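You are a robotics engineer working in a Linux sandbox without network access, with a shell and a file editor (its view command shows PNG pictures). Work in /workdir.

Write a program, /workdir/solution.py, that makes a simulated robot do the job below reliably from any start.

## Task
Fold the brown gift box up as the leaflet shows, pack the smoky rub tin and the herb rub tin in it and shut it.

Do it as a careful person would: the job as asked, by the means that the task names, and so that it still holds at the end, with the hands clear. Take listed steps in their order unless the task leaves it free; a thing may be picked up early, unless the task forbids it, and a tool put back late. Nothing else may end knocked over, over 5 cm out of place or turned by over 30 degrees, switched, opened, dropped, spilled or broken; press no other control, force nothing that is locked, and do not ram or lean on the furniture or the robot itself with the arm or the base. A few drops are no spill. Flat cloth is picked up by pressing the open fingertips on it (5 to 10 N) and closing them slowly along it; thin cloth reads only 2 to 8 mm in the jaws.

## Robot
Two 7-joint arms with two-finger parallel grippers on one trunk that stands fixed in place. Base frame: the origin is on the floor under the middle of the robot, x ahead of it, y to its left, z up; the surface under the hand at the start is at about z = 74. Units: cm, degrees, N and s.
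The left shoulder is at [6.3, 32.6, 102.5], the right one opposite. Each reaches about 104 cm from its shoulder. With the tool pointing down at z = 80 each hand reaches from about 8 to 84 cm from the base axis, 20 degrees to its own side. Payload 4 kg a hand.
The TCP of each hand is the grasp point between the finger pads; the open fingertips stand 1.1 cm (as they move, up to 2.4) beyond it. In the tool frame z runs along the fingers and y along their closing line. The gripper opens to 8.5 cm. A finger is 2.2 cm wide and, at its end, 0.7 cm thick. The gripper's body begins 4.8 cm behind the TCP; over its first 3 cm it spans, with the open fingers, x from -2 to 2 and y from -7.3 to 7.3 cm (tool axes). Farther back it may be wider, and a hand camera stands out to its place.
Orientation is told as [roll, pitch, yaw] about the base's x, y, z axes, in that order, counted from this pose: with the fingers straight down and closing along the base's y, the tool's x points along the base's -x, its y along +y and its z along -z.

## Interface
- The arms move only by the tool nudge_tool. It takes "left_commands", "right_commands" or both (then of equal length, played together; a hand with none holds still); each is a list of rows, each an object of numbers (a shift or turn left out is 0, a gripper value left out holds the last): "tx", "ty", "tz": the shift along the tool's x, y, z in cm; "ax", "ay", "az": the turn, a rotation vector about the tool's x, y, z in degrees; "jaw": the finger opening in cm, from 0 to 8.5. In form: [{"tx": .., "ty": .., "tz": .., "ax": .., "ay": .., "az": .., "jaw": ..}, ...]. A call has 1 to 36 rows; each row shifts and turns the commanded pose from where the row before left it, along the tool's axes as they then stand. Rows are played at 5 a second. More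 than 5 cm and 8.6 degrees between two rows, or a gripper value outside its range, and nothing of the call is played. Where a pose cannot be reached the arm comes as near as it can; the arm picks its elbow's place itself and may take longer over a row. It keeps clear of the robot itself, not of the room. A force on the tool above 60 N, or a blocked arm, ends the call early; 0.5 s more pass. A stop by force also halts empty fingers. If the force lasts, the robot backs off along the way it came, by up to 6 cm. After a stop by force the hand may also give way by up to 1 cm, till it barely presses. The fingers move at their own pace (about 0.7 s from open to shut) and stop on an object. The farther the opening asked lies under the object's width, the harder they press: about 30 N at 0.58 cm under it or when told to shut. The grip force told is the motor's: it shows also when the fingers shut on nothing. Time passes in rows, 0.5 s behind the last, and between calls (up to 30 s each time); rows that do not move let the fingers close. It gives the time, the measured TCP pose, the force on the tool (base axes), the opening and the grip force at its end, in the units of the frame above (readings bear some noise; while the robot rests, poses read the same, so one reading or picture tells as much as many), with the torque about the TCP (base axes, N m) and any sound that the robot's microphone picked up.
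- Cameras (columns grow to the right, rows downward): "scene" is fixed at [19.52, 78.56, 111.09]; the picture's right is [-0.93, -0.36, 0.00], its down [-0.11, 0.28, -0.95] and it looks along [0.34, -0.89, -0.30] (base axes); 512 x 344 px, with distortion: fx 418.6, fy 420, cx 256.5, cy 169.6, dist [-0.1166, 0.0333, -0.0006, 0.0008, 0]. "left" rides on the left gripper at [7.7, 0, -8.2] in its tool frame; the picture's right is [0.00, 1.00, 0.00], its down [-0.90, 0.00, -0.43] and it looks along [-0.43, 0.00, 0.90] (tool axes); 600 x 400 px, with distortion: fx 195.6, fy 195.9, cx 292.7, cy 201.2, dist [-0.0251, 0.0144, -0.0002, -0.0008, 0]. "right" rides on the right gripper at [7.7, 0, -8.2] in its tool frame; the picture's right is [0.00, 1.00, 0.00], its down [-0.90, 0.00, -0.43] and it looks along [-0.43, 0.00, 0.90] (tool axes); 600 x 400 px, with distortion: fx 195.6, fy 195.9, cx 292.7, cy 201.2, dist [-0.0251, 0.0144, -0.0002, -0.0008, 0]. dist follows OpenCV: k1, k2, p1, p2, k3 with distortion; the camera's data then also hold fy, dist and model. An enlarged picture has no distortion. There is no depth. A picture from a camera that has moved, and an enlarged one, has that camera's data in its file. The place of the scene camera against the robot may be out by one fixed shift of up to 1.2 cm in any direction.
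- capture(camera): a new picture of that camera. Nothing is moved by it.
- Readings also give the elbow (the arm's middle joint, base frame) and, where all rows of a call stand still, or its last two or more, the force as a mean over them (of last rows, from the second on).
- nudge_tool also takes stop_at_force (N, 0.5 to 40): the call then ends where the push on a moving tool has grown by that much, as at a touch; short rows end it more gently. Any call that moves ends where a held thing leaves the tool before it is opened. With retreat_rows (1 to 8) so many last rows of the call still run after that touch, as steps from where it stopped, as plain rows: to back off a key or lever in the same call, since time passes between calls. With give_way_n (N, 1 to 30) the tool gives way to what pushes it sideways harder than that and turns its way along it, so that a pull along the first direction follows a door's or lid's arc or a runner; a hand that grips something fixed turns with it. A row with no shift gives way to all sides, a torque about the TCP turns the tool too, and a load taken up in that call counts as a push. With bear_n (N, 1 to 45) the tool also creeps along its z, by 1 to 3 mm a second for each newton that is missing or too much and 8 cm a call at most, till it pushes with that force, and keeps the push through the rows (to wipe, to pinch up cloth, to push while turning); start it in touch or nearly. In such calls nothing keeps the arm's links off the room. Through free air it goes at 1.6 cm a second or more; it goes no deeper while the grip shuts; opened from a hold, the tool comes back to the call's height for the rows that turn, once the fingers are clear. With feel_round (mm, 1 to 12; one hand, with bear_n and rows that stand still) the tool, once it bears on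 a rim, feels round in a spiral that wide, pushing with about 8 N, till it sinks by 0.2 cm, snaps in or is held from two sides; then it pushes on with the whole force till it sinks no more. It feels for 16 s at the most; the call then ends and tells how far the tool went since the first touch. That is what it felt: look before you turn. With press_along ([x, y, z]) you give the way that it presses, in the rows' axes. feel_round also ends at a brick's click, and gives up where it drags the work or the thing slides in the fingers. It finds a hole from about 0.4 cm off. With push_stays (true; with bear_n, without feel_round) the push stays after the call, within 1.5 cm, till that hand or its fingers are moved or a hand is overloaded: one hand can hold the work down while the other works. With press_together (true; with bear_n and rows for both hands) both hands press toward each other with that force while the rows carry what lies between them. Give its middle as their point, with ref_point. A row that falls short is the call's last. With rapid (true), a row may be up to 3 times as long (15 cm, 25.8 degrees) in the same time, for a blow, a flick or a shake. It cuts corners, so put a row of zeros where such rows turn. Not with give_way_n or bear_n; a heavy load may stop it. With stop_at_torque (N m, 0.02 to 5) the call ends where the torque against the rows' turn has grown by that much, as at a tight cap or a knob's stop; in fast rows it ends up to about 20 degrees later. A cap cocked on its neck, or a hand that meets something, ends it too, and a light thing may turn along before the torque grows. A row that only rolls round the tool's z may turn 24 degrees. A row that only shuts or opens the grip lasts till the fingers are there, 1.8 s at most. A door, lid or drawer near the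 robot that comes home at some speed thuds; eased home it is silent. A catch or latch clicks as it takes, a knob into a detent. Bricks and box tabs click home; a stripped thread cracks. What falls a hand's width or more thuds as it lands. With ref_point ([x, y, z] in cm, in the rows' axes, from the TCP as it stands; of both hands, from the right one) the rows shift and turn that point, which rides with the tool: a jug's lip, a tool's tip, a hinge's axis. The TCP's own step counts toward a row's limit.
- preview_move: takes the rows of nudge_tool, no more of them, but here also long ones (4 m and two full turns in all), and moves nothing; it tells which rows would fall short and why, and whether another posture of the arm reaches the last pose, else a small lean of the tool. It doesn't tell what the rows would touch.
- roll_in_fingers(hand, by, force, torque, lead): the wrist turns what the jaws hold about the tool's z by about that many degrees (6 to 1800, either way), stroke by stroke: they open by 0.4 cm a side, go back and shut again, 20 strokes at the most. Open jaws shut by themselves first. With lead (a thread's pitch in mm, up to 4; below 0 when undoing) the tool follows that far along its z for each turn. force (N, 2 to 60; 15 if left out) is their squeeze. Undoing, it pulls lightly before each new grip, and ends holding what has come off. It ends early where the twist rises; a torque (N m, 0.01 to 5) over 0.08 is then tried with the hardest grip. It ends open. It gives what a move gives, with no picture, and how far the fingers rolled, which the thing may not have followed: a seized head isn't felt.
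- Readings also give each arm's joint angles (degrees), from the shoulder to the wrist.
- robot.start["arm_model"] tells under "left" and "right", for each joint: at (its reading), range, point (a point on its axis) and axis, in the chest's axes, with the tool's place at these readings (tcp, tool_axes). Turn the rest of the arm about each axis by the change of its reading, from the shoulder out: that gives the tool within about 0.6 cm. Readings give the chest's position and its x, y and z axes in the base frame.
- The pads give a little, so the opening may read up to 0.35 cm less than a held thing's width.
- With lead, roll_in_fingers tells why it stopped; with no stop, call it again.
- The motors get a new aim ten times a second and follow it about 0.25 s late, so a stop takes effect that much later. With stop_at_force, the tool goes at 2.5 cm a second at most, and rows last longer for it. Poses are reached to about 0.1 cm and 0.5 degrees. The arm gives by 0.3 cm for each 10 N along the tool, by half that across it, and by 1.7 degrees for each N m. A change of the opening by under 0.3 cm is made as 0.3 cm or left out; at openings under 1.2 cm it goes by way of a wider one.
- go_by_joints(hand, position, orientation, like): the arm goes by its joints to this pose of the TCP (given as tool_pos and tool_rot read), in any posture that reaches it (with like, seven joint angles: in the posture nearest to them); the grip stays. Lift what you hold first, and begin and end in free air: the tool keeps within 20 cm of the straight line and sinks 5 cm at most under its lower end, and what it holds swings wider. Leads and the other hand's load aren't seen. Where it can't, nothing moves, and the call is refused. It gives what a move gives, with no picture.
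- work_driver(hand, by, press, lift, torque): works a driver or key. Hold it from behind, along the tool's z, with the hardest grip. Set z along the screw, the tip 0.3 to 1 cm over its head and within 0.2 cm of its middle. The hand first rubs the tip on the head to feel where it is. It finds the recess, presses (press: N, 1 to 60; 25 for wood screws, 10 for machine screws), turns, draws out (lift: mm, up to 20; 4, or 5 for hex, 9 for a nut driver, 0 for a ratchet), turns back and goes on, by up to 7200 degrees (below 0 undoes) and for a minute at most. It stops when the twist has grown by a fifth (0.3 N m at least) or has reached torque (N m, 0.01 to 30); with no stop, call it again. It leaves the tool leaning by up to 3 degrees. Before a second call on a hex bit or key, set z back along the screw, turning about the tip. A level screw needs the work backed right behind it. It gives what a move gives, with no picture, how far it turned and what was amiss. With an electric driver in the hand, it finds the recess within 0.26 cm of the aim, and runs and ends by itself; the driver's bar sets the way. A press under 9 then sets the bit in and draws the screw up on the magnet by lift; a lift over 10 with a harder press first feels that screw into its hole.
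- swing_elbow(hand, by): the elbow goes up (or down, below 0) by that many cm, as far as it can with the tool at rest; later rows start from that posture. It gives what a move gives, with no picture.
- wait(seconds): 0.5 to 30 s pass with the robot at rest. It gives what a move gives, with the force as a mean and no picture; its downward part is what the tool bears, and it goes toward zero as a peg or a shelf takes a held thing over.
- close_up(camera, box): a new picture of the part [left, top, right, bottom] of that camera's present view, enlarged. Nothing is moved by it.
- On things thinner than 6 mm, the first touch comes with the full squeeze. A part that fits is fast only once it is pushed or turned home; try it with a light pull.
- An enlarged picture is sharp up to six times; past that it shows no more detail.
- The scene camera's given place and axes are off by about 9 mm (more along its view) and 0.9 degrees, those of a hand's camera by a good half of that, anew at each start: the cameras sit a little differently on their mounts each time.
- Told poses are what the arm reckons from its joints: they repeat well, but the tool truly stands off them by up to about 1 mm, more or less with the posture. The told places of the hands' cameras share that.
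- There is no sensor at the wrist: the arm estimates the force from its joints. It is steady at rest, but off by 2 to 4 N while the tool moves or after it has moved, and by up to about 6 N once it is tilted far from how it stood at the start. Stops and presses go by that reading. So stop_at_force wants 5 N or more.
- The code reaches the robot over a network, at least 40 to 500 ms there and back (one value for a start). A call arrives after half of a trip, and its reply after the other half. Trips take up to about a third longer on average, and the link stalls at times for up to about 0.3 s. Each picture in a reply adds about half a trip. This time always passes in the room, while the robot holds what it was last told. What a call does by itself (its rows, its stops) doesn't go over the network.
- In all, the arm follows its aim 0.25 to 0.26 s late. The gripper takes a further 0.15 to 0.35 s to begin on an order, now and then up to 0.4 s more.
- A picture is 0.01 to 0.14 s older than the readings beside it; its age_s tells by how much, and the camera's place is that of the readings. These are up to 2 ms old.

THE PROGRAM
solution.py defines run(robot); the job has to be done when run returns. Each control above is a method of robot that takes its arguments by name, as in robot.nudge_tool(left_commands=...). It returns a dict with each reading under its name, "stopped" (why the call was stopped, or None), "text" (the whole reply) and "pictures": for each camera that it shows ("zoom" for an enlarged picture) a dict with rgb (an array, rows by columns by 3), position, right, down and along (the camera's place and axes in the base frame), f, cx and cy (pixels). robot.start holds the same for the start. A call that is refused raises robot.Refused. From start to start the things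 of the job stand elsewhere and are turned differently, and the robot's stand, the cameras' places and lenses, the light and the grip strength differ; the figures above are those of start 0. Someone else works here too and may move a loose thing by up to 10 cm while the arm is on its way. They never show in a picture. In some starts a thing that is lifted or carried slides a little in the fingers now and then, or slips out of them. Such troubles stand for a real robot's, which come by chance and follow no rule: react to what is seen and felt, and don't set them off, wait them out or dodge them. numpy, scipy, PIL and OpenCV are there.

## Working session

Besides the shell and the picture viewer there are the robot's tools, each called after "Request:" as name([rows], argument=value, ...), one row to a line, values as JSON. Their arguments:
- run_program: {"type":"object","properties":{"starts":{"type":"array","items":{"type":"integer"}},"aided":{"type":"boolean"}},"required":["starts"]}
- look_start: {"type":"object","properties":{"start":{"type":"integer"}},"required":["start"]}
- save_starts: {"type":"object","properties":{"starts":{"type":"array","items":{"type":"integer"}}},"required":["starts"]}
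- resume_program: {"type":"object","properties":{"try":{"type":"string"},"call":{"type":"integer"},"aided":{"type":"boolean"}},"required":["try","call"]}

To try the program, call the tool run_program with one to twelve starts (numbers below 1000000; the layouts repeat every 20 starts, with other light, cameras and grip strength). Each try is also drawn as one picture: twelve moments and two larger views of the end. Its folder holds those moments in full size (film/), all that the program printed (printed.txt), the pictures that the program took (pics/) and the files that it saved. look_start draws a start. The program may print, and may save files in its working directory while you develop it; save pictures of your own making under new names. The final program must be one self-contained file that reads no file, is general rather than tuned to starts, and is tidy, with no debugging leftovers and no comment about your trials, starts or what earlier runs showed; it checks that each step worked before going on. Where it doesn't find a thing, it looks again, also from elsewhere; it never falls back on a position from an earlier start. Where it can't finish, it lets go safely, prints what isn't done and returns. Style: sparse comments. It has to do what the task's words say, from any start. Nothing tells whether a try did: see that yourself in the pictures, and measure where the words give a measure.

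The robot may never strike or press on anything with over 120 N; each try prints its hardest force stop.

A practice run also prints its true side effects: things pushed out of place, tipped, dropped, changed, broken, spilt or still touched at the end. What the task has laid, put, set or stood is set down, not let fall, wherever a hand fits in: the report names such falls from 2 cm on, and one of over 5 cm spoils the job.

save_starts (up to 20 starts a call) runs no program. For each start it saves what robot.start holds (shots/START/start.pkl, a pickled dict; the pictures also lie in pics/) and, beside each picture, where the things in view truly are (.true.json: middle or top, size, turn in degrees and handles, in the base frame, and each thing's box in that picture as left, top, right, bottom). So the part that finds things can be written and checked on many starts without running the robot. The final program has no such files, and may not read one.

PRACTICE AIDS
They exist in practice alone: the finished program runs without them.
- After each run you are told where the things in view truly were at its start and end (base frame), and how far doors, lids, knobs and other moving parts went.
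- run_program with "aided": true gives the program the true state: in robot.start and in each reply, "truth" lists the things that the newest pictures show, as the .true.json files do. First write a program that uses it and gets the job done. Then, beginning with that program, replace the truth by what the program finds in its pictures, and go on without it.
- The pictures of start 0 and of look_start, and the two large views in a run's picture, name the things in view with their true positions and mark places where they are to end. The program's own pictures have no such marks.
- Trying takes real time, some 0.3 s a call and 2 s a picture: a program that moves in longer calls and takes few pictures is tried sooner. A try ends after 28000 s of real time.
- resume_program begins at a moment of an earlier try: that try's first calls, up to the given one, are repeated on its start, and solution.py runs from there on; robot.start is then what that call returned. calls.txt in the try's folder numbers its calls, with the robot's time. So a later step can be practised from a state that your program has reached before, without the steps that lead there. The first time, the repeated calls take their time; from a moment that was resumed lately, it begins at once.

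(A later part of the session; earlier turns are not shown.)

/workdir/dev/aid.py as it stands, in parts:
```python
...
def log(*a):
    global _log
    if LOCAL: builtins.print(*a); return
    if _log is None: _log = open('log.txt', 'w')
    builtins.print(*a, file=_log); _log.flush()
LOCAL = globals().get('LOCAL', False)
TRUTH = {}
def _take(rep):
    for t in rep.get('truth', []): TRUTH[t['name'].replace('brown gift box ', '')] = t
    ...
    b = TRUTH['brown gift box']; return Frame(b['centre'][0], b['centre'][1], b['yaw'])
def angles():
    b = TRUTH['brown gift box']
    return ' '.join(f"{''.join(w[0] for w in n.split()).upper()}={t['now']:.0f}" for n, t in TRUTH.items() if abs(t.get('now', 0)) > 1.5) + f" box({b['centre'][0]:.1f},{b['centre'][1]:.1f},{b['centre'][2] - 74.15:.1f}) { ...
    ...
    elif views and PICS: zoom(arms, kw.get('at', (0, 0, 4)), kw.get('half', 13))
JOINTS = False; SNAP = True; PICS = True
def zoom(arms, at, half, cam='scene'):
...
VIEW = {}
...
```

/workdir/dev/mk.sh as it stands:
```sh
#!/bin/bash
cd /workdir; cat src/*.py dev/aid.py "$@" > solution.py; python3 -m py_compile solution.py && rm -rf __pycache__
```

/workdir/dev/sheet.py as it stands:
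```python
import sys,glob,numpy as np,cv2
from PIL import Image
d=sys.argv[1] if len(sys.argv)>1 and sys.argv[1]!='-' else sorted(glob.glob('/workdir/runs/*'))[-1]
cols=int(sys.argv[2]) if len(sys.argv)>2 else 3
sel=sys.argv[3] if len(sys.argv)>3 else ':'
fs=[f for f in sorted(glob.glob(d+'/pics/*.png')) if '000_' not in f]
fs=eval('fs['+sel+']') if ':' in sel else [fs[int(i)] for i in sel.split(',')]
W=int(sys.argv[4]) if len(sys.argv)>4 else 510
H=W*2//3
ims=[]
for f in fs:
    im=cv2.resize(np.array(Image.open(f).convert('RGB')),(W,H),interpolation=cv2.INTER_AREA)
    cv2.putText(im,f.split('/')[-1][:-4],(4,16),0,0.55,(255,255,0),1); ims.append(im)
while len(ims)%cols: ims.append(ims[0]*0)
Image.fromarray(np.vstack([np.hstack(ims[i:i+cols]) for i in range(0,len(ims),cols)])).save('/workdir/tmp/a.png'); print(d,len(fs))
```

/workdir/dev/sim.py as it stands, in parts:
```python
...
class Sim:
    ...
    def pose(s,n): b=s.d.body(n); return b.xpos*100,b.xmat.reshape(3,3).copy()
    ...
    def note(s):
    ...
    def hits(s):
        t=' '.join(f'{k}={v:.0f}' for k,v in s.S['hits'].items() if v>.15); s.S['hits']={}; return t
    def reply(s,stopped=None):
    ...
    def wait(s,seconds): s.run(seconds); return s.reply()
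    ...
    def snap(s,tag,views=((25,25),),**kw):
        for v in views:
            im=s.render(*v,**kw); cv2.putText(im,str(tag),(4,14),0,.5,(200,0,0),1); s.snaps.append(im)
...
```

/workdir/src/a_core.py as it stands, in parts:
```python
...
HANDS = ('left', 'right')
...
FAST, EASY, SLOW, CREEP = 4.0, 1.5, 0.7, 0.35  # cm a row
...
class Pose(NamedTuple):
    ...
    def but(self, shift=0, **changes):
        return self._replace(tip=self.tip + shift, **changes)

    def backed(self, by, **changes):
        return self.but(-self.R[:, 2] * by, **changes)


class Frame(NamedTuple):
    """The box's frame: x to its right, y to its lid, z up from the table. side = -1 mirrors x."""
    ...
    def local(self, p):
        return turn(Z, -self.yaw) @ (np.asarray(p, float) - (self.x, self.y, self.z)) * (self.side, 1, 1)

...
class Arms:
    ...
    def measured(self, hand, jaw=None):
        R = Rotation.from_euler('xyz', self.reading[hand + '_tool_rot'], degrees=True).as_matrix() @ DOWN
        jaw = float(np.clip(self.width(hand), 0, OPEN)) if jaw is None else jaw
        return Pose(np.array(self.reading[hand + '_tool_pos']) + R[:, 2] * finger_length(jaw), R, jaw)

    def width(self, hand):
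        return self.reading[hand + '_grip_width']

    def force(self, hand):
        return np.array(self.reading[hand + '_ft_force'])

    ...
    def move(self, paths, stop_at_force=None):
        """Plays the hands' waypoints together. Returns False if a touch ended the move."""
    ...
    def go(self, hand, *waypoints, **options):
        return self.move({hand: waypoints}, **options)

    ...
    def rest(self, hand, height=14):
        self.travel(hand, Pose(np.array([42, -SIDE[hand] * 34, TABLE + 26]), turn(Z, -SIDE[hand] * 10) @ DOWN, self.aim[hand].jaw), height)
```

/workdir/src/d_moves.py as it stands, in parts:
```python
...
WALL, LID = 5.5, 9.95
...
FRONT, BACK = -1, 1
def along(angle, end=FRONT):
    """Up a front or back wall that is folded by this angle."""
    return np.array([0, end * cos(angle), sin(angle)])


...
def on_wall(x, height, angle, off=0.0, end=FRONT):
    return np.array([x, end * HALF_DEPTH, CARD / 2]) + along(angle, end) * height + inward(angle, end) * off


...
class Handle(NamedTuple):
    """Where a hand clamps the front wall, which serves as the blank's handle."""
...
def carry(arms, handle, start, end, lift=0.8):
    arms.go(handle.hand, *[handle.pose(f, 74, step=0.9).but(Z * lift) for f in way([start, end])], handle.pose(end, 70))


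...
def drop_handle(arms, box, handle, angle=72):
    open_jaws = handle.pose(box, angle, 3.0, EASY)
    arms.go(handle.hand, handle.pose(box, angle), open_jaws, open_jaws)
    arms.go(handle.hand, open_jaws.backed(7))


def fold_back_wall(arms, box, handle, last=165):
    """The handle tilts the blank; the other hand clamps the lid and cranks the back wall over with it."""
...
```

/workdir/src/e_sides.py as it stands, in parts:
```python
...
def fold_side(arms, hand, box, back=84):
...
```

View /workdir/tmp/a.png

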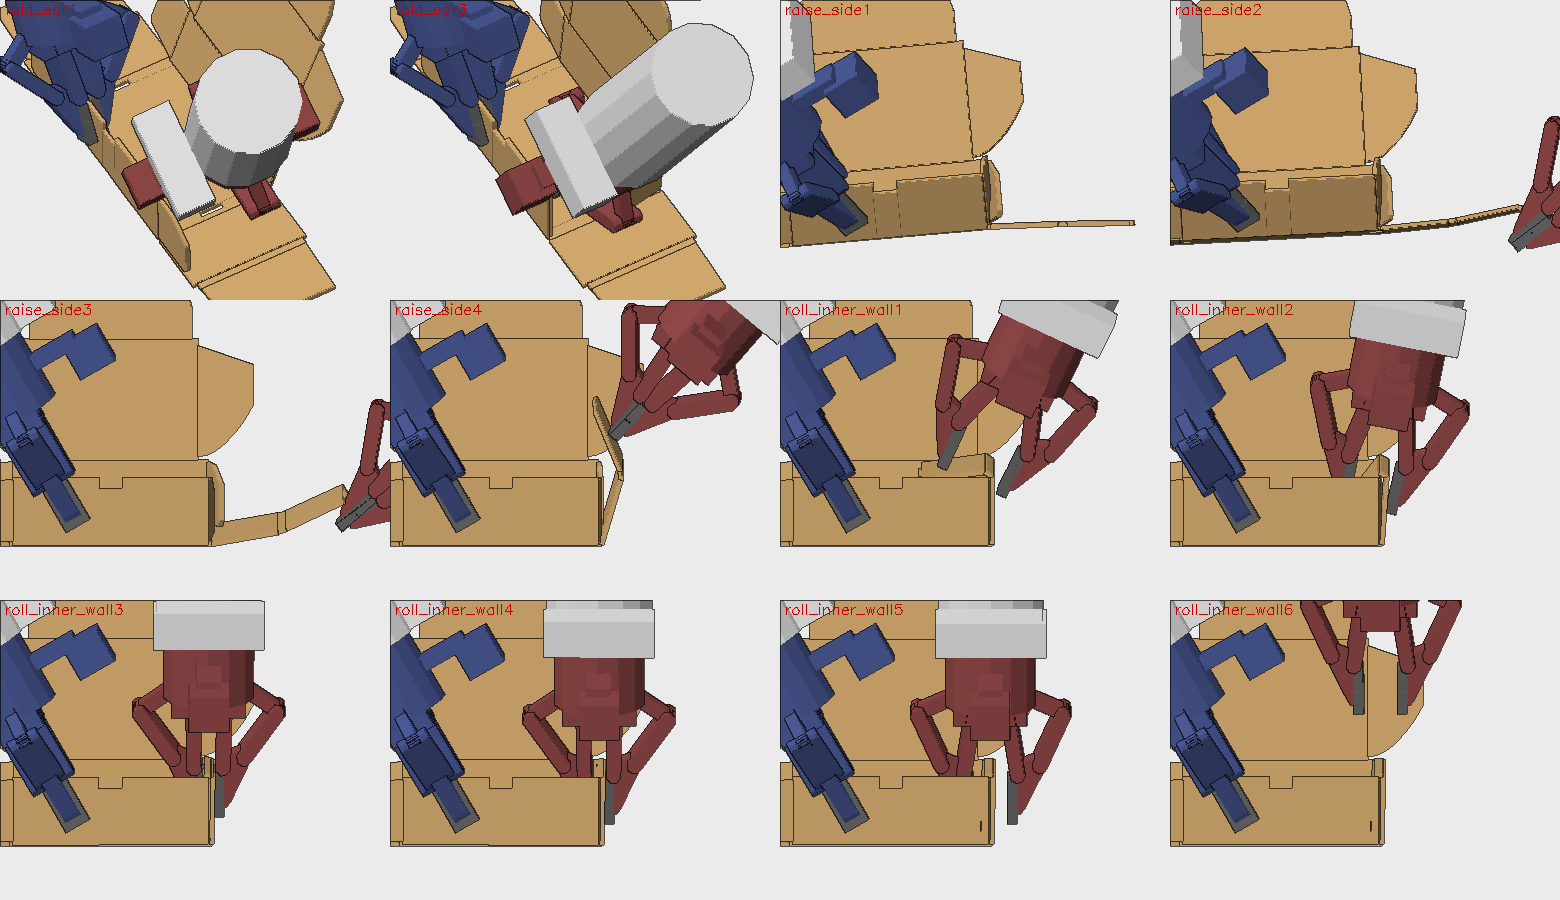

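```bash
cd /workdir && grep " 73.0 " runs/028_start1/calls.txt; grep " 95.3 " runs/028_start4/calls.txt; cat >> dev/aid.py <<'EOF'
def resumed(robot, **jaws):
    _take(robot.start); a = Arms(robot)
    for h in HANDS:
        j = jaws.get(h, 0.0 if a.width(h) < 0.6 else None); a.aim[h] = a.wanted[h] = a.measured(h, j)
    return a
EOF
cat > dev/x5.py <<'EOF'
def run(robot):
    global JOINTS
    a = resumed(robot); JOINTS = True
    P1, P2 = Frame(44, 4, 192), Frame(47, -10, 270); H = Handle('left', X, -2.5)
    last, back = {83: (160, 82), 73: (140, 70), 95: (172, 86)}[round(robot.start['t'])]; log(last)
    VIEW.update({k: ((0,), dict(at=(0, 0, 6), half=15)) for k in ('fold_ear1', 'fold_ear4', 'raise_side2', 'raise_side4', 'roll_inner_wall1', 'roll_inner_wall3', 'roll_inner_wall6')})
    try:
        fold_back_wall(a, P1, H, last)
        a.rest('right', 26)
        carry(a, H, P1, P2)
        drop_handle(a, P2, H, 60)
        fold_side(a, 'right', P2, back)
        a.rest('right', 26); a.rest('left', 26)
        fold_side(a, 'left', P2, 86)
        a.rest('right', 26); a.rest('left', 26)
    except Failed as e: log('FAILED', e)
EOF
dev/mk.sh dev/x5.py
```

```text
29 73.0 s nudge_tool
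37 95.3 s nudge_tool
```

Request:
resume_program(try="028_start17", call=30, aided=true)

```text
start 17: the program ran to its end; ended at 325 s after 91 calls; force stops 0; side effects: none; picture: runs/030_start17/film.png
truly, at the start (base frame, cm): brown gift box middle [43.9, 5.0, 74.1], turned -88.0 degrees; smoky rub tin middle [46.5, 32.0, 75.2], turned -59.0 degrees; brown gift box inside top [44.3, 5.0, 74.3], turned -88.0 degrees; herb rub tin middle [39.4, -22.8, 75.2], turned -53.0 degrees; brown gift box right inner wall middle [44.4, -12.2, 74.1], turned to -0.0 degrees (shut 90.0, open 0.0); brown gift box right wall top middle [44.3, -9.2, 74.1], turned to -0.0 degrees (shut 90.0, open 0.0); brown gift box right back ear middle [51.9, -5.0, 74.1], turned to 0.0 degrees (shut 90.0, open 0.0); brown gift box right outer wall middle [44.2, -6.1, 74.1], turned to -0.0 degrees (shut 90.0, open 0.0); brown gift box right lid wing middle [59.8, -3.7, 74.1], turned to 0.0 degrees (shut 90.0, open 0.0); brown gift box right front ear middle [36.4, -5.5, 74.1], turned to -0.0 degrees (shut 90.0, open 0.0); brown gift box back wall middle [51.8, 5.2, 74.1], turned to -0.0 degrees (shut 90.0, open 0.0); brown gift box left inner wall middle [43.3, 22.2, 74.1], turned to -0.0 degrees (shut 90.0, open 0.0); brown gift box left wall top middle [43.4, 19.2, 74.1], turned to -0.0 degrees (shut 90.0, open 0.0); brown gift box lid middle [59.5, 5.5, 74.1], turned to -0.0 degrees (shut 90.0, open 0.0); brown gift box left outer wall middle [43.5, 16.1, 74.1], turned to -0.0 degrees (shut 90.0, open 0.0); brown gift box left back ear middle [51.3, 15.5, 74.1], turned to 0.0 degrees (shut 90.0, open 0.0)
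truly, at the end (base frame, cm): brown gift box middle [47.5, -9.3, 74.1], turned -81.0 degrees; smoky rub tin middle [46.5, 32.0, 75.2], turned -59.0 degrees; brown gift box inside top [47.9, -9.2, 74.3], turned -81.0 degrees; herb rub tin middle [44.0, -51.9, 75.2], turned -53.0 degrees; brown gift box right inner wall middle [49.3, -19.9, 80.2], turned to 65.2 degrees (shut 90.0, open 0.0); brown gift box right wall top middle [49.6, -21.7, 78.0], turned to 31.1 degrees (shut 90.0, open 0.0); brown gift box right front ear middle [44.8, -18.2, 77.4], turned to 81.4 degrees (shut 90.0, open 0.0); brown gift box right lid wing middle [60.2, -16.5, 82.6], turned to -0.0 degrees (shut 90.0, open 0.0); brown gift box right outer wall middle [49.3, -19.6, 75.9], turned to 40.2 degrees (shut 90.0, open 0.0); brown gift box right back ear middle [53.4, -17.0, 77.5], turned to 74.6 degrees (shut 90.0, open 0.0); brown gift box front wall middle [41.4, -10.3, 76.6], turned to 65.4 degrees (shut 90.0, open 0.0); brown gift box lid middle [58.6, -7.4, 82.6], turned to -16.0 degrees (shut 90.0, open 0.0); brown gift box tuck flap middle [63.6, -6.6, 87.9], turned to 0.5 degrees (shut 90.0, open 0.0); brown gift box back wall middle [53.9, -8.2, 76.6], turned to 61.9 degrees (shut 90.0, open 0.0); brown gift box left front ear middle [42.0, -1.6, 77.4], turned to 78.2 degrees (shut 90.0, open 0.0); brown gift box left lid wing middle [57.2, 1.7, 82.6], turned to -1.4 degrees (shut 90.0, open 0.0)
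truly, parts that move: brown gift box right inner wall turns from 90 (shut) to 0 (open) degrees: -0 at the start, -0 to 117.7 on the way, 65.2 at the end; brown gift box right wall top turns from 90 (shut) to 0 (open) degrees: -0 at the start, -0 to 64.2 on the way, 31.1 at the end; brown gift box right back ear turns from 90 (shut) to 0 (open) degrees: 0 at the start, -7.4 to 144 on the way, 74.6 at the end; brown gift box right outer wall turns from 90 (shut) to 0 (open) degrees: -0 at the start, -0 to 90.4 on the way, 40.2 at the end; brown gift box right lid wing turns from 90 (shut) to 0 (open) degrees: 0 at the start, 0 to 0.2 on the way, -0 at the end; brown gift box right front ear turns from 90 (shut) to 0 (open) degrees: -0 at the start, -0.1 to 153.6 on the way, 81.4 at the end; brown gift box back wall turns from 90 (shut) to 0 (open) degrees: -0 at the start, -0 to 141.1 on the way, 61.9 at the end; brown gift box left inner wall turns from 90 (shut) to 0 (open) degrees: -0 at the start, -0 to 1.4 on the way, 1 at the end
```

```bash
cd /workdir && d=$(ls -d runs/* | tail -1); cat $d/log.txt | cut -c1-230; tail -3 $d/printed.txt | cut -c1-300; python3 dev/sheet.py - 4 : 400
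```

```text
160
fold_back_wall1 t92.7 FW=36 box(44.2,3.9,5.3) -169 t8 L:F-2,1,1 w0.28 g31 e0.3 q[-56  88 -70 125  67  13 126] R:F1,2,0 w8.08 g0 e0.1 q[-32  60 -11  88 -42  85  60] 
fold_back_wall2 t95.0 FW=37 box(44.1,4.1,5.2) -169 t8 L:F-3,3,-1 w0.28 g31 e0.5 q[-56  88 -70 124  67  14 127] R:F3,-4,2 w8.08 g0 e0.2 q[-25  63 -16 100 -50  69  66] 
fold_back_wall3 t97.5 FW=30 BW=5 TF=2 L=12 box(44.2,3.8,4.8) -169 t1 L:F-2,-3,-2 w0.32 g31 e0.3 q[-56  88 -70 125  67  13 126] R:F2,4,2 w0.32 g31 e0.2 q[-26  63 -16 100 -49  70  66] 
fold_back_wall4 t99.7 FW=89 LOW=2 BW=13 L=23 box(44.2,4.3,0.8) -169 t9 L:F-5,6,12 w0.32 g31 e0.4 q[ -8  50 -51 110  53  39  96] R:F2,-3,1 w0.32 g31 e0.3 q[-10  42 -11 109 -48  53  50] 
fold_back_wall5 t104.2 FW=83 BW=69 L=18 box(44.2,4.2,0.2) -169 t3 L:F-4,7,13 w0.32 g31 e0.4 q[ -8  50 -51 110  53  39  96] R:F2,-4,0 w0.32 g31 e0.4 q[ 45  30  10  95  -8  55 -20] 
fold_back_wall6 t107.2 FW=60 BW=122 TF=-3 L=-23 box(44.2,4.1,-0.1) -169 t0 L:F-6,6,15 w0.32 g31 e0.4 q[-25  54 -52 122  62  13 100] R:F1,-3,5 w0.36 g31 e0.7 q[ 58  38  15  84  -4  63 -33] 
fold_back_wall7 t110.1 FW=60 BW=141 LBE=-7 RBE=-7 TF=-5 L=-38 box(44.2,4.1,-0.1) -169 t0 L:F-6,5,14 w0.32 g32 e0.4 q[-25  54 -52 121  62  13 100] R:F0,-1,16 w0.4 g32 e1.3 q[ 60  41  15  81  -3  64 -35] 
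fold_back_wall8 t114.0 FW=76 BW=86 L=-4 box(44.2,3.9,0.1) -169 t1 L:F-4,2,8 w0.32 g31 e0.3 q[-12  51 -52 113  55  32  97] R:F2,2,-1 w0.32 g31 e0.3 q[ 43  28  10  97 -12  52 -16] 
fold_back_wall9 t115.6 FW=75 BW=88 L=-9 box(44.3,3.9,0.0) -168 t0 L:F-2,2,8 w0.32 g31 e0.3 q[-12  51 -52 113  55  32  96] R:F-3,0,-1 w3.0 g0 e0.1 q[ 42  29   9  97 -12  53 -15] 
fold_back_wall10 t117.5 FW=75 BW=71 L=-12 box(44.3,4.0,0.0) -168 t0 L:F-4,4,10 w0.28 g31 e0.3 q[-12  50 -52 113  55  32  96] 
carry1 t135.3 FW=70 BW=64 L=-13 box(47.1,-9.7,-0.1) -90 t0 L:F-5,8,15 w0.28 g31 e0.3 q[ 55  44  -6 101  43  33  -5] 
drop_handle1 t137.6 FW=58 BW=64 L=-14 box(47.2,-9.7,-0.1) -90 t0 L:F-1,2,2 w3.0 g0 e0.5 q[ 71  45   9 107  55  25 -25] 
drop_handle2 t139.4 FW=58 BW=64 L=-14 box(47.2,-9.7,-0.1) -90 t0 L:F-2,3,1 w3.0 g0 e0.4 q[ 72  37   4 108  49  34 -20] 
take_handle1 t145.5 FW=58 BW=64 L=-14 box(47.2,-9.7,-0.1) -90 t0 L:F-1,3,2 w4.0 g0 e0.5 q[ 26  44 -21 124  -3 -18  61] 
take_handle2 t147.8 FW=72 BW=64 L=-14 box(46.7,-9.8,-0.1) -90 t0 L:F0,1,4 w0.28 g31 e0.4 q[ 26  44 -21 124  -3 -18  61] 
fold_side1 t149.2 FW=90 BW=64 L=-14 box(46.8,-9.9,0.0) -91 t0 L:F-4,-2,10 w0.28 g31 e0.2 q[ 10  50 -34 109   0  11  59] 
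fold_ear1 t173.4 FW=90 BW=63 RBE=144 L=-14 box(46.9,-9.8,0.0) -90 t0 L:F-2,0,12 w0.28 g31 e0.1 q[ 11  49 -34 109   0  11  59] R:F-1,-1,0 w0.0 g29 e0.1 q[ -25   48  -39  121  -30    4 -154] 
fold_ear2 t176.9 FW=90 BW=61 RBE=75 L=-14 box(46.9,-9.8,0.0) -91 t0 L:F-1,0,11 w0.28 g30 e0.1 q[ 11  50 -34 109   0  12  59] R:F0,0,1 w0.0 g29 e0.1 q[ -38   50  -30   96  -22   56 -149] 
fold_ear3 t185.3 FW=90 RFE=154 BW=61 RBE=75 L=-14 box(46.8,-9.8,0.0) -91 t0 L:F-2,-2,11 w0.32 g31 e0.1 q[ 11  50 -34 109   0  12  59] R:F2,0,-1 w0.0 g29 e0.0 q[ -12   44  -19  114  -34   32 -151] 
fold_ear4 t187.6 FW=90 RFE=82 BW=61 RBE=75 L=-14 box(46.9,-9.8,-0.1) -91 t0 L:F-2,1,11 w0.28 g31 e0.1 q[ 11  50 -34 109   0  12  59] R:F1,1,0 w0.0 g29 e0.1 q[ -44   43  -28  116  -34   44 -132] 
raise_side1 t190.6 FW=56 LOW=3 RFE=82 LWT=2 BW=61 RBE=75 L=-14 box(46.6,-9.7,1.6) -91 t7 L:F1,1,2 w0.28 g31 e0.5 q[ 31  47 -18 136  -3 -46  62] R:F1,2,0 w0.0 g28 e0.1 q[ -50   60  -25  104  -30   48 -123] 
raise_side2 t192.7 FW=56 LOW=3 RFE=82 LWT=2 BW=61 RBE=75 L=-14 box(46.6,-9.7,1.6) -91 t7 L:F0,0,2 w0.28 g30 e0.5 q[ 32  47 -18 136  -3 -46  62] R:F2,0,0 w0.0 g29 e0.1 q[ -48   60  -28  108  -33   42 -124] 
raise_side3 t195.6 FW=90 RFE=82 BW=61 ROW=10 RWT=6 RBE=75 RIW=6 L=-14 box(46.8,-9.8,0.0) -90 t0 L:F-4,2,10 w0.28 g30 e0.2 q[ 10  50 -34 109   1  11  59] R:F1,1,0 w0.0 g29 e0.1 q[ -48   60  -28  108  -33   42 -123] 
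raise_side4 t199.4 FW=90 RFE=89 BW=61 ROW=86 RWT=4 RBE=87 RIW=3 L=-14 box(47.0,-9.8,-0.1) -90 t0 L:F0,3,7 w0.28 g31 e0.2 q[ 10  50 -34 109   1  11  59] R:F1,1,0 w0.0 g29 e0.2 q[ -37   41  -36  122  -46   26 -131] 
roll_inner_wall1 t202.9 FW=90 RFE=90 BW=61 ROW=90 RWT=64 RBE=96 RIW=29 L=-14 box(47.0,-9.8,0.0) -90 t0 L:F0,3,7 w0.28 g31 e0.2 q[ 11  50 -34 109   1  11  59] R:F0,0,2 w4.8 g1 e0.1 q[ -17   37  -29  126  -49    8 -139] 
roll_inner_wall2 t205.8 FW=90 RFE=89 BW=62 ROW=88 RWT=58 RBE=88 RIW=84 L=-14 box(47.0,-9.9,-0.1) -91 t0 L:F-1,0,10 w0.32 g31 e0.1 q[ 10  50 -34 109   1  10  59] R:F-1,2,1 w3.4 g1 e0.1 q[  16   33    0  125  -45   10 -154] 
roll_inner_wall3 t208.1 FW=90 RFE=90 BW=62 ROW=90 RWT=54 RBE=90 RIW=117 L=-14 box(46.9,-10.1,-0.1) -90 t0 L:F-1,-6,8 w0.28 g31 e0.2 q[ 10  50 -35 109   1  10  59] R:F-2,6,2 w1.4 g32 e0.3 q[  46   36   31  122  -46   19 -160] 
roll_inner_wall4 t210.2 FW=90 RFE=90 BW=63 ROW=90 RWT=56 RBE=90 RIW=118 L=-14 box(46.9,-10.1,-0.1) -90 t0 L:F0,-7,5 w0.28 g31 e0.2 q[ 10  50 -35 109   1  10  59] R:F-11,1,44 w1.28 g29 e1.9 q[  47   37   32  122  -50   20 -156] 
roll_inner_wall5 t214.7 FW=90 RFE=89 BW=64 ROW=89 RWT=47 RBE=89 RIW=108 L=-14 box(47.0,-10.1,-0.1) -90 t0 L:F0,-6,5 w0.28 g31 e0.2 q[ 10  50 -35 109   1  10  59] R:F-2,7,11 w3.12 g4 e0.7 q[  47   37   32  122  -50   20 -155] 
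roll_inner_wall6 t216.1 FW=90 RFE=86 BW=64 ROW=51 RWT=32 RBE=75 RIW=67 L=-14 box(46.9,-10.0,0.0) -91 t0 L:F-1,-2,8 w0.28 g31 e0.1 q[ 10  50 -35 109   1  10  59] R:F-1,1,-1 w3.0 g0 e0.2 q[  63   27   52  121  -34   34 -170] 
drop_handle1 t218.0 FW=69 RFE=82 BW=64 ROW=50 RWT=32 RBE=75 RIW=66 L=-14 box(47.2,-9.8,0.0) -91 t0 L:F0,2,3 w3.0 g0 e0.4 q[ 11  49 -33 111   1   8  59] R:F0,0,-1 w3.0 g0 e0.2 q[  64   27   52  121  -33   34 -170] 
drop_handle2 t219.7 FW=65 RFE=82 BW=64 ROW=50 RWT=32 RBE=75 RIW=66 L=-14 box(47.2,-9.6,-0.1) -93 t0 L:F-3,2,2 w3.0 g0 e0.5 q[  3  41 -39 113   0  16  60] R:F0,0,-1 w3.0 g0 e0.2 q[  63   27   52  121  -33   34 -170] 
take_handle1 t254.1 FW=65 RFE=86 BW=63 ROW=57 RWT=33 RBE=86 RIW=82 L=-15 box(47.7,-9.6,-0.1) -92 t0 R:F-3,2,11 w4.04 g2 e0.5 q[-33  61 -62 140 -44 -30 139] 
take_handle2 t256.8 FW=71 RFE=82 BW=62 ROW=54 RWT=35 RBE=75 RIW=80 L=-15 box(47.3,-9.4,0.0) -90 t0 R:F3,2,8 w0.32 g31 e0.3 q[-34  62 -62 140 -44 -30 141] 
fold_side1 t258.5 FW=81 RFE=82 BW=62 ROW=56 RWT=15 RBE=74 RIW=100 L=-15 box(47.5,-9.4,0.2) -89 t3 R:F-6,4,28 w0.32 g30 e1.4 q[-11  40 -24 126 -58  16 142] 
fold_ear1 t267.0 FW=81 RFE=82 BW=63 ROW=55 LBE=141 RWT=19 RBE=75 RIW=97 L=-15 box(47.6,-9.5,0.1) -88 t2 L:F-2,1,2 w0.0 g29 e0.3 q[ 12  47 -26 111  20  -1 130] R:F-4,0,26 w0.4 g32 e1.3 q[-10  39 -23 126 -58  16 140] 
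fold_ear2 t270.3 FW=81 RFE=82 BW=63 ROW=55 LBE=75 RWT=19 RBE=75 RIW=97 L=-15 box(47.7,-9.5,0.1) -88 t2 L:F-1,-1,1 w0.0 g28 e0.2 q[-32  66 -66 102  25  35 152] R:F-4,0,24 w0.4 g32 e1.3 q[-10  39 -23 126 -58  16 141] 
  KEY left hand out of reach, approached as far as the arm can row 4 (row 4: joint 4 at its end (1 is at the shoulder); short by 0.8 cm and 1.0 degrees)
fold_ear3 t278.0 FW=81 LFE=156 RFE=82 BW=64 ROW=55 LBE=75 RWT=19 RBE=75 RIW=96 L=-15 box(47.7,-9.5,0.1) -87 t2 L:F2,3,0 w0.0 g29 e1.0 q[ -4  58 -53 100  31  28 129] R:F-4,0,25 w0.4 g32 e1.3 q[-10  39 -22 126 -58  16 141] 
fold_ear4 t280.3 FW=81 LFE=79 RFE=82 BW=64 ROW=55 LBE=75 RWT=19 RBE=75 RIW=96 L=-15 box(47.8,-9.5,0.1) -88 t2 L:F0,-1,0 w0.0 g29 e1.2 q[-35  59 -66 119  33  18 140] R:F-2,-1,22 w0.4 g32 e1.3 q[-10  39 -22 126 -58  16 140] 
  KEY right hand out of reach, approached as far as the arm can row 7 (row 7: joint 4 at its end (1 is at the shoulder); short by 0.3 cm and 4.0 degrees)
raise_side1 t283.9 FW=65 LFE=79 RFE=82 BW=62 ROW=51 LBE=74 RWT=32 RBE=75 RIW=67 L=-15 box(47.4,-9.3,0.0) -89 t0 L:F-1,0,2 w0.0 g29 e2.6 q[-48  76 -66 116  40  21 153] R:F2,0,11 w0.32 g31 e1.5 q[-36  80 -78 145 -49 -57 153] 
raise_side2 t286.0 FW=65 LFE=79 RFE=82 BW=62 ROW=51 LBE=74 RWT=32 RBE=75 RIW=67 L=-15 box(47.4,-9.3,0.0) -89 t0 L:F0,1,2 w0.0 g29 e2.5 q[-41  74 -63 117  41  14 148] R:F2,0,12 w0.32 g31 e1.5 q[-36  80 -78 145 -49 -57 153] 
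raise_side3 t290.2 FW=81 LFE=79 RFE=81 BW=62 ROW=46 LBE=74 RWT=32 RBE=75 RIW=69 L=-15 box(47.7,-9.3,0.2) -87 t3 L:F1,0,1 w0.0 g29 e2.6 q[-41  74 -63 117  41  14 148] R:F3,-3,41 w0.52 g33 e0.9 q[  0  38 -12 123 -51  21 128] 
raise_side4 t294.9 FW=81 LFE=79 RFE=81 BW=62 ROW=46 LBE=74 RWT=32 RBE=75 RIW=69 L=-15 box(47.7,-9.3,0.2) -86 t3 L:F-1,2,0 w0.0 g29 e2.4 q[-18  48 -56 116  31   8 129] R:F1,-4,41 w0.56 g33 e0.9 q[  0  38 -12 123 -51  21 128] 
roll_inner_wall1 t298.4 FW=81 LFE=79 RFE=81 BW=62 ROW=46 LBE=74 RWT=32 RBE=75 RIW=69 L=-15 box(47.7,-9.3,0.2) -86 t3 L:F-2,0,1 w4.76 g0 e2.3 q[ 12  39 -31 111  26  12 122] R:F2,-3,39 w0.56 g34 e0.9 q[  0  38 -12 123 -51  21 128] 
roll_inner_wall2 t301.3 FW=82 LFE=82 RFE=81 BW=62 ROW=46 LBE=74 RWT=32 RBE=75 RIW=70 L=-15 box(47.7,-9.3,0.2) -86 t3 L:F-1,0,5 w3.36 g0 e2.7 q[ 28  40 -20 103  28  26 115] R:F5,-4,37 w0.52 g34 e0.9 q[  0  38 -12 123 -51  21 128] 
roll_inner_wall3 t304.5 FW=82 LFE=88 RFE=81 BW=62 ROW=46 LBE=74 RWT=32 RBE=75 RIW=70 L=-15 box(47.7,-9.3,0.2) -86 t3 L:F0,3,11 w0.0 g29 e2.9 q[ 36  42 -15  96  30  40 112] R:F7,-4,34 w0.56 g34 e0.9 q[  0  38 -12 123 -51  21 128] 
roll_inner_wall4 t306.6 FW=82 LFE=79 RFE=81 BW=62 ROW=44 LBE=74 RWT=32 RBE=75 RIW=70 L=-15 box(47.3,-9.2,0.2) -84 t2 L:F-3,2,2 w0.0 g28 e2.4 q[ 36  44 -14  96  32  37 110] R:F-3,-4,42 w0.6 g34 e0.7 q[  0  38 -12 123 -51  21 128] 
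roll_inner_wall5 t310.1 FW=82 LFE=78 RFE=81 BW=62 ROW=44 LBE=74 RWT=32 RBE=75 RIW=71 L=-15 box(47.3,-9.2,0.1) -84 t2 L:F0,2,1 w3.0 g0 e2.4 q[ 36  43 -15  96  31  38 111] R:F-2,-4,41 w0.6 g34 e0.7 q[  0  38 -12 123 -51  21 128] 
roll_inner_wall6 t311.7 FW=82 LFE=78 RFE=81 BW=62 ROW=44 LBE=74 RWT=32 RBE=75 RIW=71 L=-15 box(47.4,-9.2,0.1) -83 t2 L:F-1,2,0 w3.0 g0 e2.5 q[ 35  33 -18  94  25  50 116] R:F-3,-4,40 w0.6 g35 e0.8 q[  0  38 -12 123 -51  21 128] 
drop_handle1 t313.8 FW=67 LFE=78 RFE=81 BW=62 ROW=36 LBE=74 RWT=33 RBE=75 RIW=71 L=-15 box(47.5,-9.2,-0.1) -81 t0 L:F-1,2,1 w3.0 g0 e2.4 q[ 35  33 -18  94  25  50 116] R:F2,-3,9 w3.12 g2 e1.7 q[  4  41  -8 118 -45  28 122] 
drop_handle2 t315.5 FW=65 LFE=78 RFE=81 BW=62 ROW=40 LBE=74 RWT=31 RBE=75 RIW=65 L=-15 box(47.5,-9.3,-0.1) -81 t0 L:F-1,3,1 w3.0 g0 e2.4 q[ 35  33 -18  94  25  50 116] R:F0,0,0 w3.0 g0 e2.0 q[  3  33  -3 117 -38  39 116] 
/workdir/runs/030_start17 15
```

```bash
cd /workdir && python3 dev/sheet.py - 3 2:8 510
```

```text
/workdir/runs/030_start17 6
```

View /workdir/tmp/a.png

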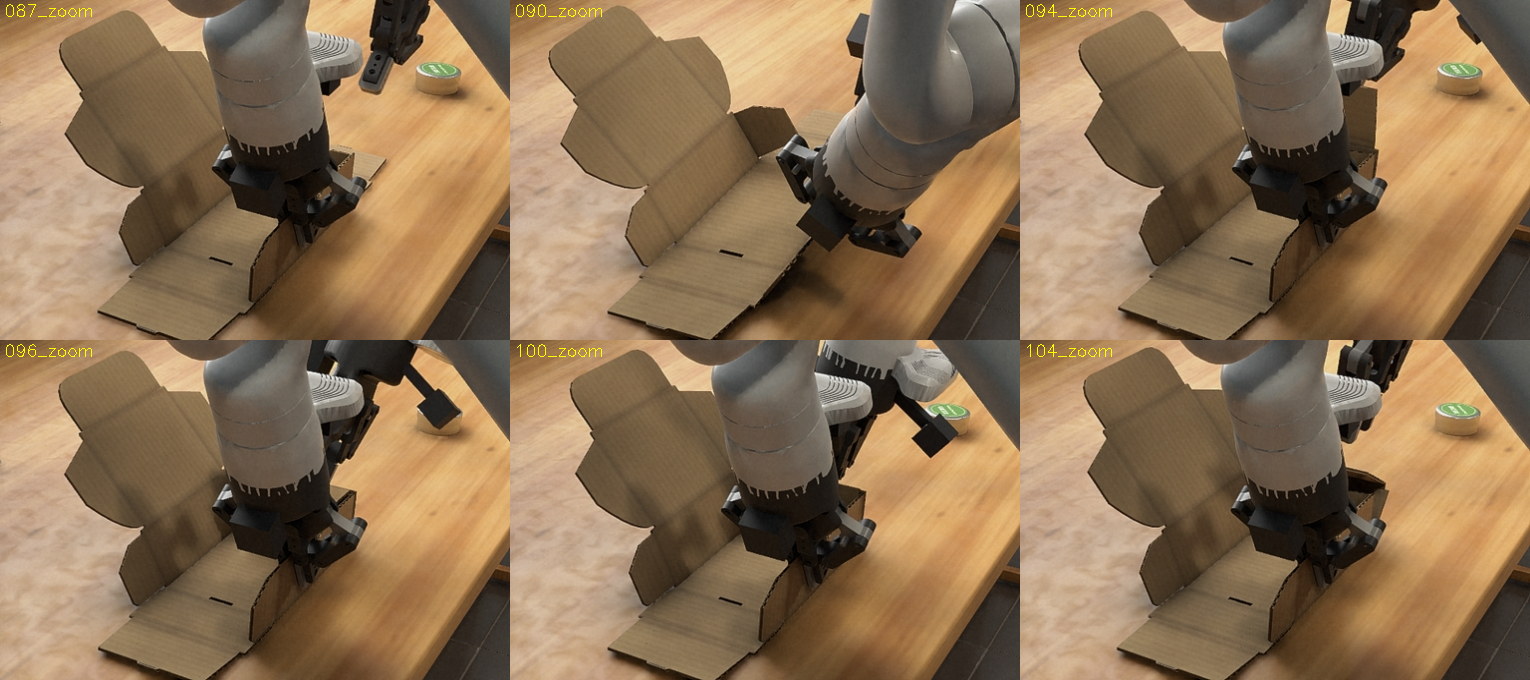

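```bash
cd /workdir
python3 - <<'EOF'
s=open('dev/aid.py').read()
a=s.index("def angles():"); b=s.index("JOINTS = False")
s=s[:a]+'''_shown = {}
def _new(key, v, tol):
    if key in _shown and np.abs(np.subtract(v, _shown[key])).max() < tol: return False
    _shown[key] = v; return True
def angles(full=False):
    b = TRUTH['brown gift box']
    if full: _shown.clear()
    for n, t in TRUTH.items():
        if 'now' in t: _shown.setdefault(n, 0)
    out = [f"{''.join(w[0] for w in n.split()).upper()}={t['now']:.0f}" for n, t in TRUTH.items() if 'now' in t and _new(n, t['now'], 1.8)]
    if _new('box', [*b['centre'], b['yaw'] / 5, b['tilt'] / 5], 0.25): out.append(f"box({b['centre'][0]:.1f},{b['centre'][1]:.1f},{b['centre'][2] - 74.15:.1f}) {b['yaw']:.0f} t{b['tilt']}")
    return ' '.join(out)
def say(arms, tag, *views, **kw):
    L = arms.reading
    if not LOCAL: _take(arms.robot.start) if not TRUTH else 0
    out = []
    for h in HANDS:
        e = np.linalg.norm(arms.measured(h, arms.aim[h].jaw).tip - arms.aim[h].tip); F = arms.force(h); q = np.array(L[h + '_joint angles']); lim = arms.linkage[h].limits
        s = [f"F{','.join(str(round(v)) for v in F)}"] * bool(_new(h + 'F', F, 5)) + [f'w{arms.width(h):.2f}'] * bool(_new(h + 'w', arms.width(h), .1)) + [f'e{e:.1f}'] * bool(e > .6)
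        s += [f'q{j + 1}={q[j]:.0f}' for j in range(7) if min(q[j] - lim[j, 0], lim[j, 1] - q[j]) < 8] + [f'q{np.round(q).astype(int)}'] * JOINTS
        if s: out.append(h[0].upper() + ':' + ' '.join(s))
    log(f"{''.join(w[:4] for w in tag.rstrip('0123456789').split('_')) + tag[len(tag.rstrip('0123456789')):]} {L['t']:.0f}s", angles(), *out, arms.heard, *(['|', arms.robot.hits()] if LOCAL else []))
    arms.heard = ''
    if LOCAL:
        if views and SNAP: arms.robot.snap(tag, views, **kw)
    elif views and PICS: zoom(arms, kw.get('at', (0, 0, 4)), kw.get('half', 13))
'''+s[b:]
open('dev/aid.py','w').write(s)
s=open('dev/sim.py').read()
s=s.replace("for k,v in s.S['hits'].items() if v>.15)","for k,v in s.S['hits'].items() if v>.15 and not (k[1:4]=='pad' and k.endswith(':FW') and v<30))")
open('dev/sim.py','w').write(s)
EOF
grep -n " 107.2 " runs/030_start17/calls.txt
cat > dev/x4.py <<'EOF'
def run(robot):
    a = resumed(robot); box = Frame(44, 4, 192); H = Handle('left', X, -2.5)
    def crank(wall, lid, step=SLOW, jaw=0.0):
        return box.pose(on_wall(3, WALL, wall, end=BACK) + along(lid, BACK) * (LID - 1.6), along(lid, BACK), -X, jaw, step)
    a.go('left', H.pose(box, 60))
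    a.go('right', crank(150, 98), crank(162, 98, CREEP))
    for push in (0.5, 1.0, 1.5, 2.0, 2.5, 3):
        a.go('right', crank(162, 98, CREEP).but(-Z * push)); log('   ', push, np.round(box.local(a.measured('right', 0).tip), 2), a.force('right'), TRUTH['back wall']['now'])
        if TRUTH['back wall']['now'] > 159 or a.force('right')[2] > 45: break
    zoom(a, (0, 3, 5), 14)
    a.move({'right': [crank(140, 98), crank(120, 95), crank(100, 90), crank(90, 90)], 'left': [H.pose(box, 60)] * 4 + [H.pose(box, 75)]})
    free = crank(90, 90, EASY, 3.0)
    a.go('right', free, free); a.go('right', free.backed(9))
    for i in range(3): a.note(robot.wait(seconds=3)); say(a, 'wait')
    log(angles(True))
EOF
dev/mk.sh dev/x4.py
```

```text
38:38 107.2 s nudge_tool
```

Request:
resume_program(try="030_start17", call=38, aided=true)

```text
start 17: the program ran to its end; ended at 135 s after 15 calls; force stops 0; side effects: gift front is still touched; picture: runs/031_start17/film.png
truly, at the start (base frame, cm): brown gift box middle [43.9, 5.0, 74.1], turned -88.0 degrees; smoky rub tin middle [46.5, 32.0, 75.2], turned -59.0 degrees; brown gift box inside top [44.3, 5.0, 74.3], turned -88.0 degrees; herb rub tin middle [39.4, -22.8, 75.2], turned -53.0 degrees; brown gift box right inner wall middle [44.4, -12.2, 74.1], turned to -0.0 degrees (shut 90.0, open 0.0); brown gift box right wall top middle [44.3, -9.2, 74.1], turned to -0.0 degrees (shut 90.0, open 0.0); brown gift box right back ear middle [51.9, -5.0, 74.1], turned to 0.0 degrees (shut 90.0, open 0.0); brown gift box right outer wall middle [44.2, -6.1, 74.1], turned to -0.0 degrees (shut 90.0, open 0.0); brown gift box right lid wing middle [59.8, -3.7, 74.1], turned to 0.0 degrees (shut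 90.0, open 0.0); brown gift box right front ear middle [36.4, -5.5, 74.1], turned to -0.0 degrees (shut 90.0, open 0.0); brown gift box back wall middle [51.8, 5.2, 74.1], turned to -0.0 degrees (shut 90.0, open 0.0); brown gift box left inner wall middle [43.3, 22.2, 74.1], turned to -0.0 degrees (shut 90.0, open 0.0); brown gift box left wall top middle [43.4, 19.2, 74.1], turned to -0.0 degrees (shut 90.0, open 0.0); brown gift box lid middle [59.5, 5.5, 74.1], turned to -0.0 degrees (shut 90.0, open 0.0); brown gift box left outer wall middle [43.5, 16.1, 74.1], turned to -0.0 degrees (shut 90.0, open 0.0); brown gift box left back ear middle [51.3, 15.5, 74.1], turned to 0.0 degrees (shut 90.0, open 0.0)
truly, at the end (base frame, cm): brown gift box middle [44.3, 3.6, 74.2], turned -169.0 degrees; smoky rub tin middle [46.5, 32.0, 75.2], turned -59.0 degrees; brown gift box inside top [44.3, 3.2, 74.3], turned -169.0 degrees; herb rub tin middle [44.0, -51.9, 75.2], turned -53.0 degrees; brown gift box front wall middle [43.1, 9.4, 76.8], turned to 74.4 degrees (shut 90.0, open 0.0); brown gift box left front ear middle [53.1, 11.4, 76.7], turned to -0.1 degrees (shut 90.0, open 0.0); brown gift box tuck flap middle [46.3, -6.6, 90.9], turned to 0.8 degrees (shut 90.0, open 0.0); brown gift box left outer wall middle [55.1, 5.8, 74.2], turned to 0.1 degrees (shut 90.0, open 0.0); brown gift box back wall middle [45.3, -1.5, 76.9], turned to 89.3 degrees (shut 90.0, open 0.0); brown gift box right front ear middle [33.1, 7.3, 76.7], turned to -0.1 degrees (shut 90.0, open 0.0); brown gift box left wall top middle [58.2, 6.4, 74.2], turned to -0.0 degrees (shut 90.0, open 0.0); brown gift box lid middle [45.7, -3.6, 84.2], turned to -24.1 degrees (shut 90.0, open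 0.0); brown gift box left back ear middle [55.1, -1.0, 76.7], turned to -39.4 degrees (shut 90.0, open 0.0); brown gift box right outer wall middle [33.4, 1.4, 74.2], turned to 0.2 degrees (shut 90.0, open 0.0); brown gift box right lid wing middle [36.7, -5.4, 84.2], turned to 0.2 degrees (shut 90.0, open 0.0); brown gift box left lid wing middle [54.7, -1.8, 84.2], turned to 0.2 degrees (shut 90.0, open 0.0)
truly, parts that move: brown gift box right inner wall turns from 90 (shut) to 0 (open) degrees: -0 at the start, -0 to -0 on the way, -0 at the end; brown gift box right wall top turns from 90 (shut) to 0 (open) degrees: -0 at the start, -0 to -0 on the way, -0 at the end; brown gift box right back ear turns from 90 (shut) to 0 (open) degrees: 0 at the start, -78.8 to 0.2 on the way, -39.5 at the end; brown gift box right outer wall turns from 90 (shut) to 0 (open) degrees: -0 at the start, -0 to 1.2 on the way, 0.2 at the end; brown gift box right lid wing turns from 90 (shut) to 0 (open) degrees: 0 at the start, 0 to 0.2 on the way, 0.2 at the end; brown gift box right front ear turns from 90 (shut) to 0 (open) degrees: -0 at the start, -0.1 to -0 on the way, -0.1 at the end; brown gift box back wall turns from 90 (shut) to 0 (open) degrees: -0 at the start, -0 to 163.9 on the way, 89.3 at the end; brown gift box left inner wall turns from 90 (shut) to 0 (open) degrees: -0 at the start, -0 to -0 on the way, -0 at the end
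```

```bash
cd /workdir && d=$(ls -d runs/* | tail -1); cat $d/log.txt | cut -c1-200
```

```text
run1 108s FW=60 TF=-3 L=-24 BW=123 box(44.2,4.1,-0.1) -169 t0 L:F-4,10,19 w0.32 R:F3,-2,4 w0.36 
run2 110s TF=-8 L=-37 BW=143 LBE=-11 RBE=-11 R:F3,2,24 w0.52 e1.4 
run3 111s L=-41 BW=146 LBE=-20 RBE=-20 R:e1.6 
    0.5 [ 2.67 -1.91 11.05] [ 1.3  2.9 26.2] 146.5
run4 112s L=-44 BW=150 LBE=-28 RBE=-28 R:F1,4,30 e1.9 
    1.0 [ 2.69 -2.02 10.83] [ 1.   3.7 29.5] 149.5
run5 114s L=-47 BW=152 LBE=-37 RBE=-37 R:e2.2 
    1.5 [ 2.67 -2.19 10.59] [-1.1  4.1 33. ] 152.4
run6 115s L=-53 BW=158 LBE=-55 RBE=-55 R:F0,4,35 e2.3 
    2.0 [ 2.68 -2.26 10.14] [-0.2  4.3 34.8] 157.8
run7 116s L=-60 BW=163 LBE=-77 RBE=-77 R:e2.3 
    2.5 [ 2.67 -2.19  9.67] [-2.2  4.9 36.4] 163.4
run8 120s FW=74 TF=1 L=-14 BW=101 LBE=-39 RBE=-40 box(44.1,3.5,-0.1) -168 t0 L:F-6,3,16 R:F3,3,3 w0.32 
run9 122s L=-20 R:w3.00 e0.7 
run10 124s L=-24 BW=91 
wait 128s  R:e0.7 
wait 132s  R:e0.7 
wait 135s  R:e0.7 
FW=74 L=-24 BW=89 LBE=-39 RBE=-40 box(44.3,3.6,-0.1) -169 t0
```

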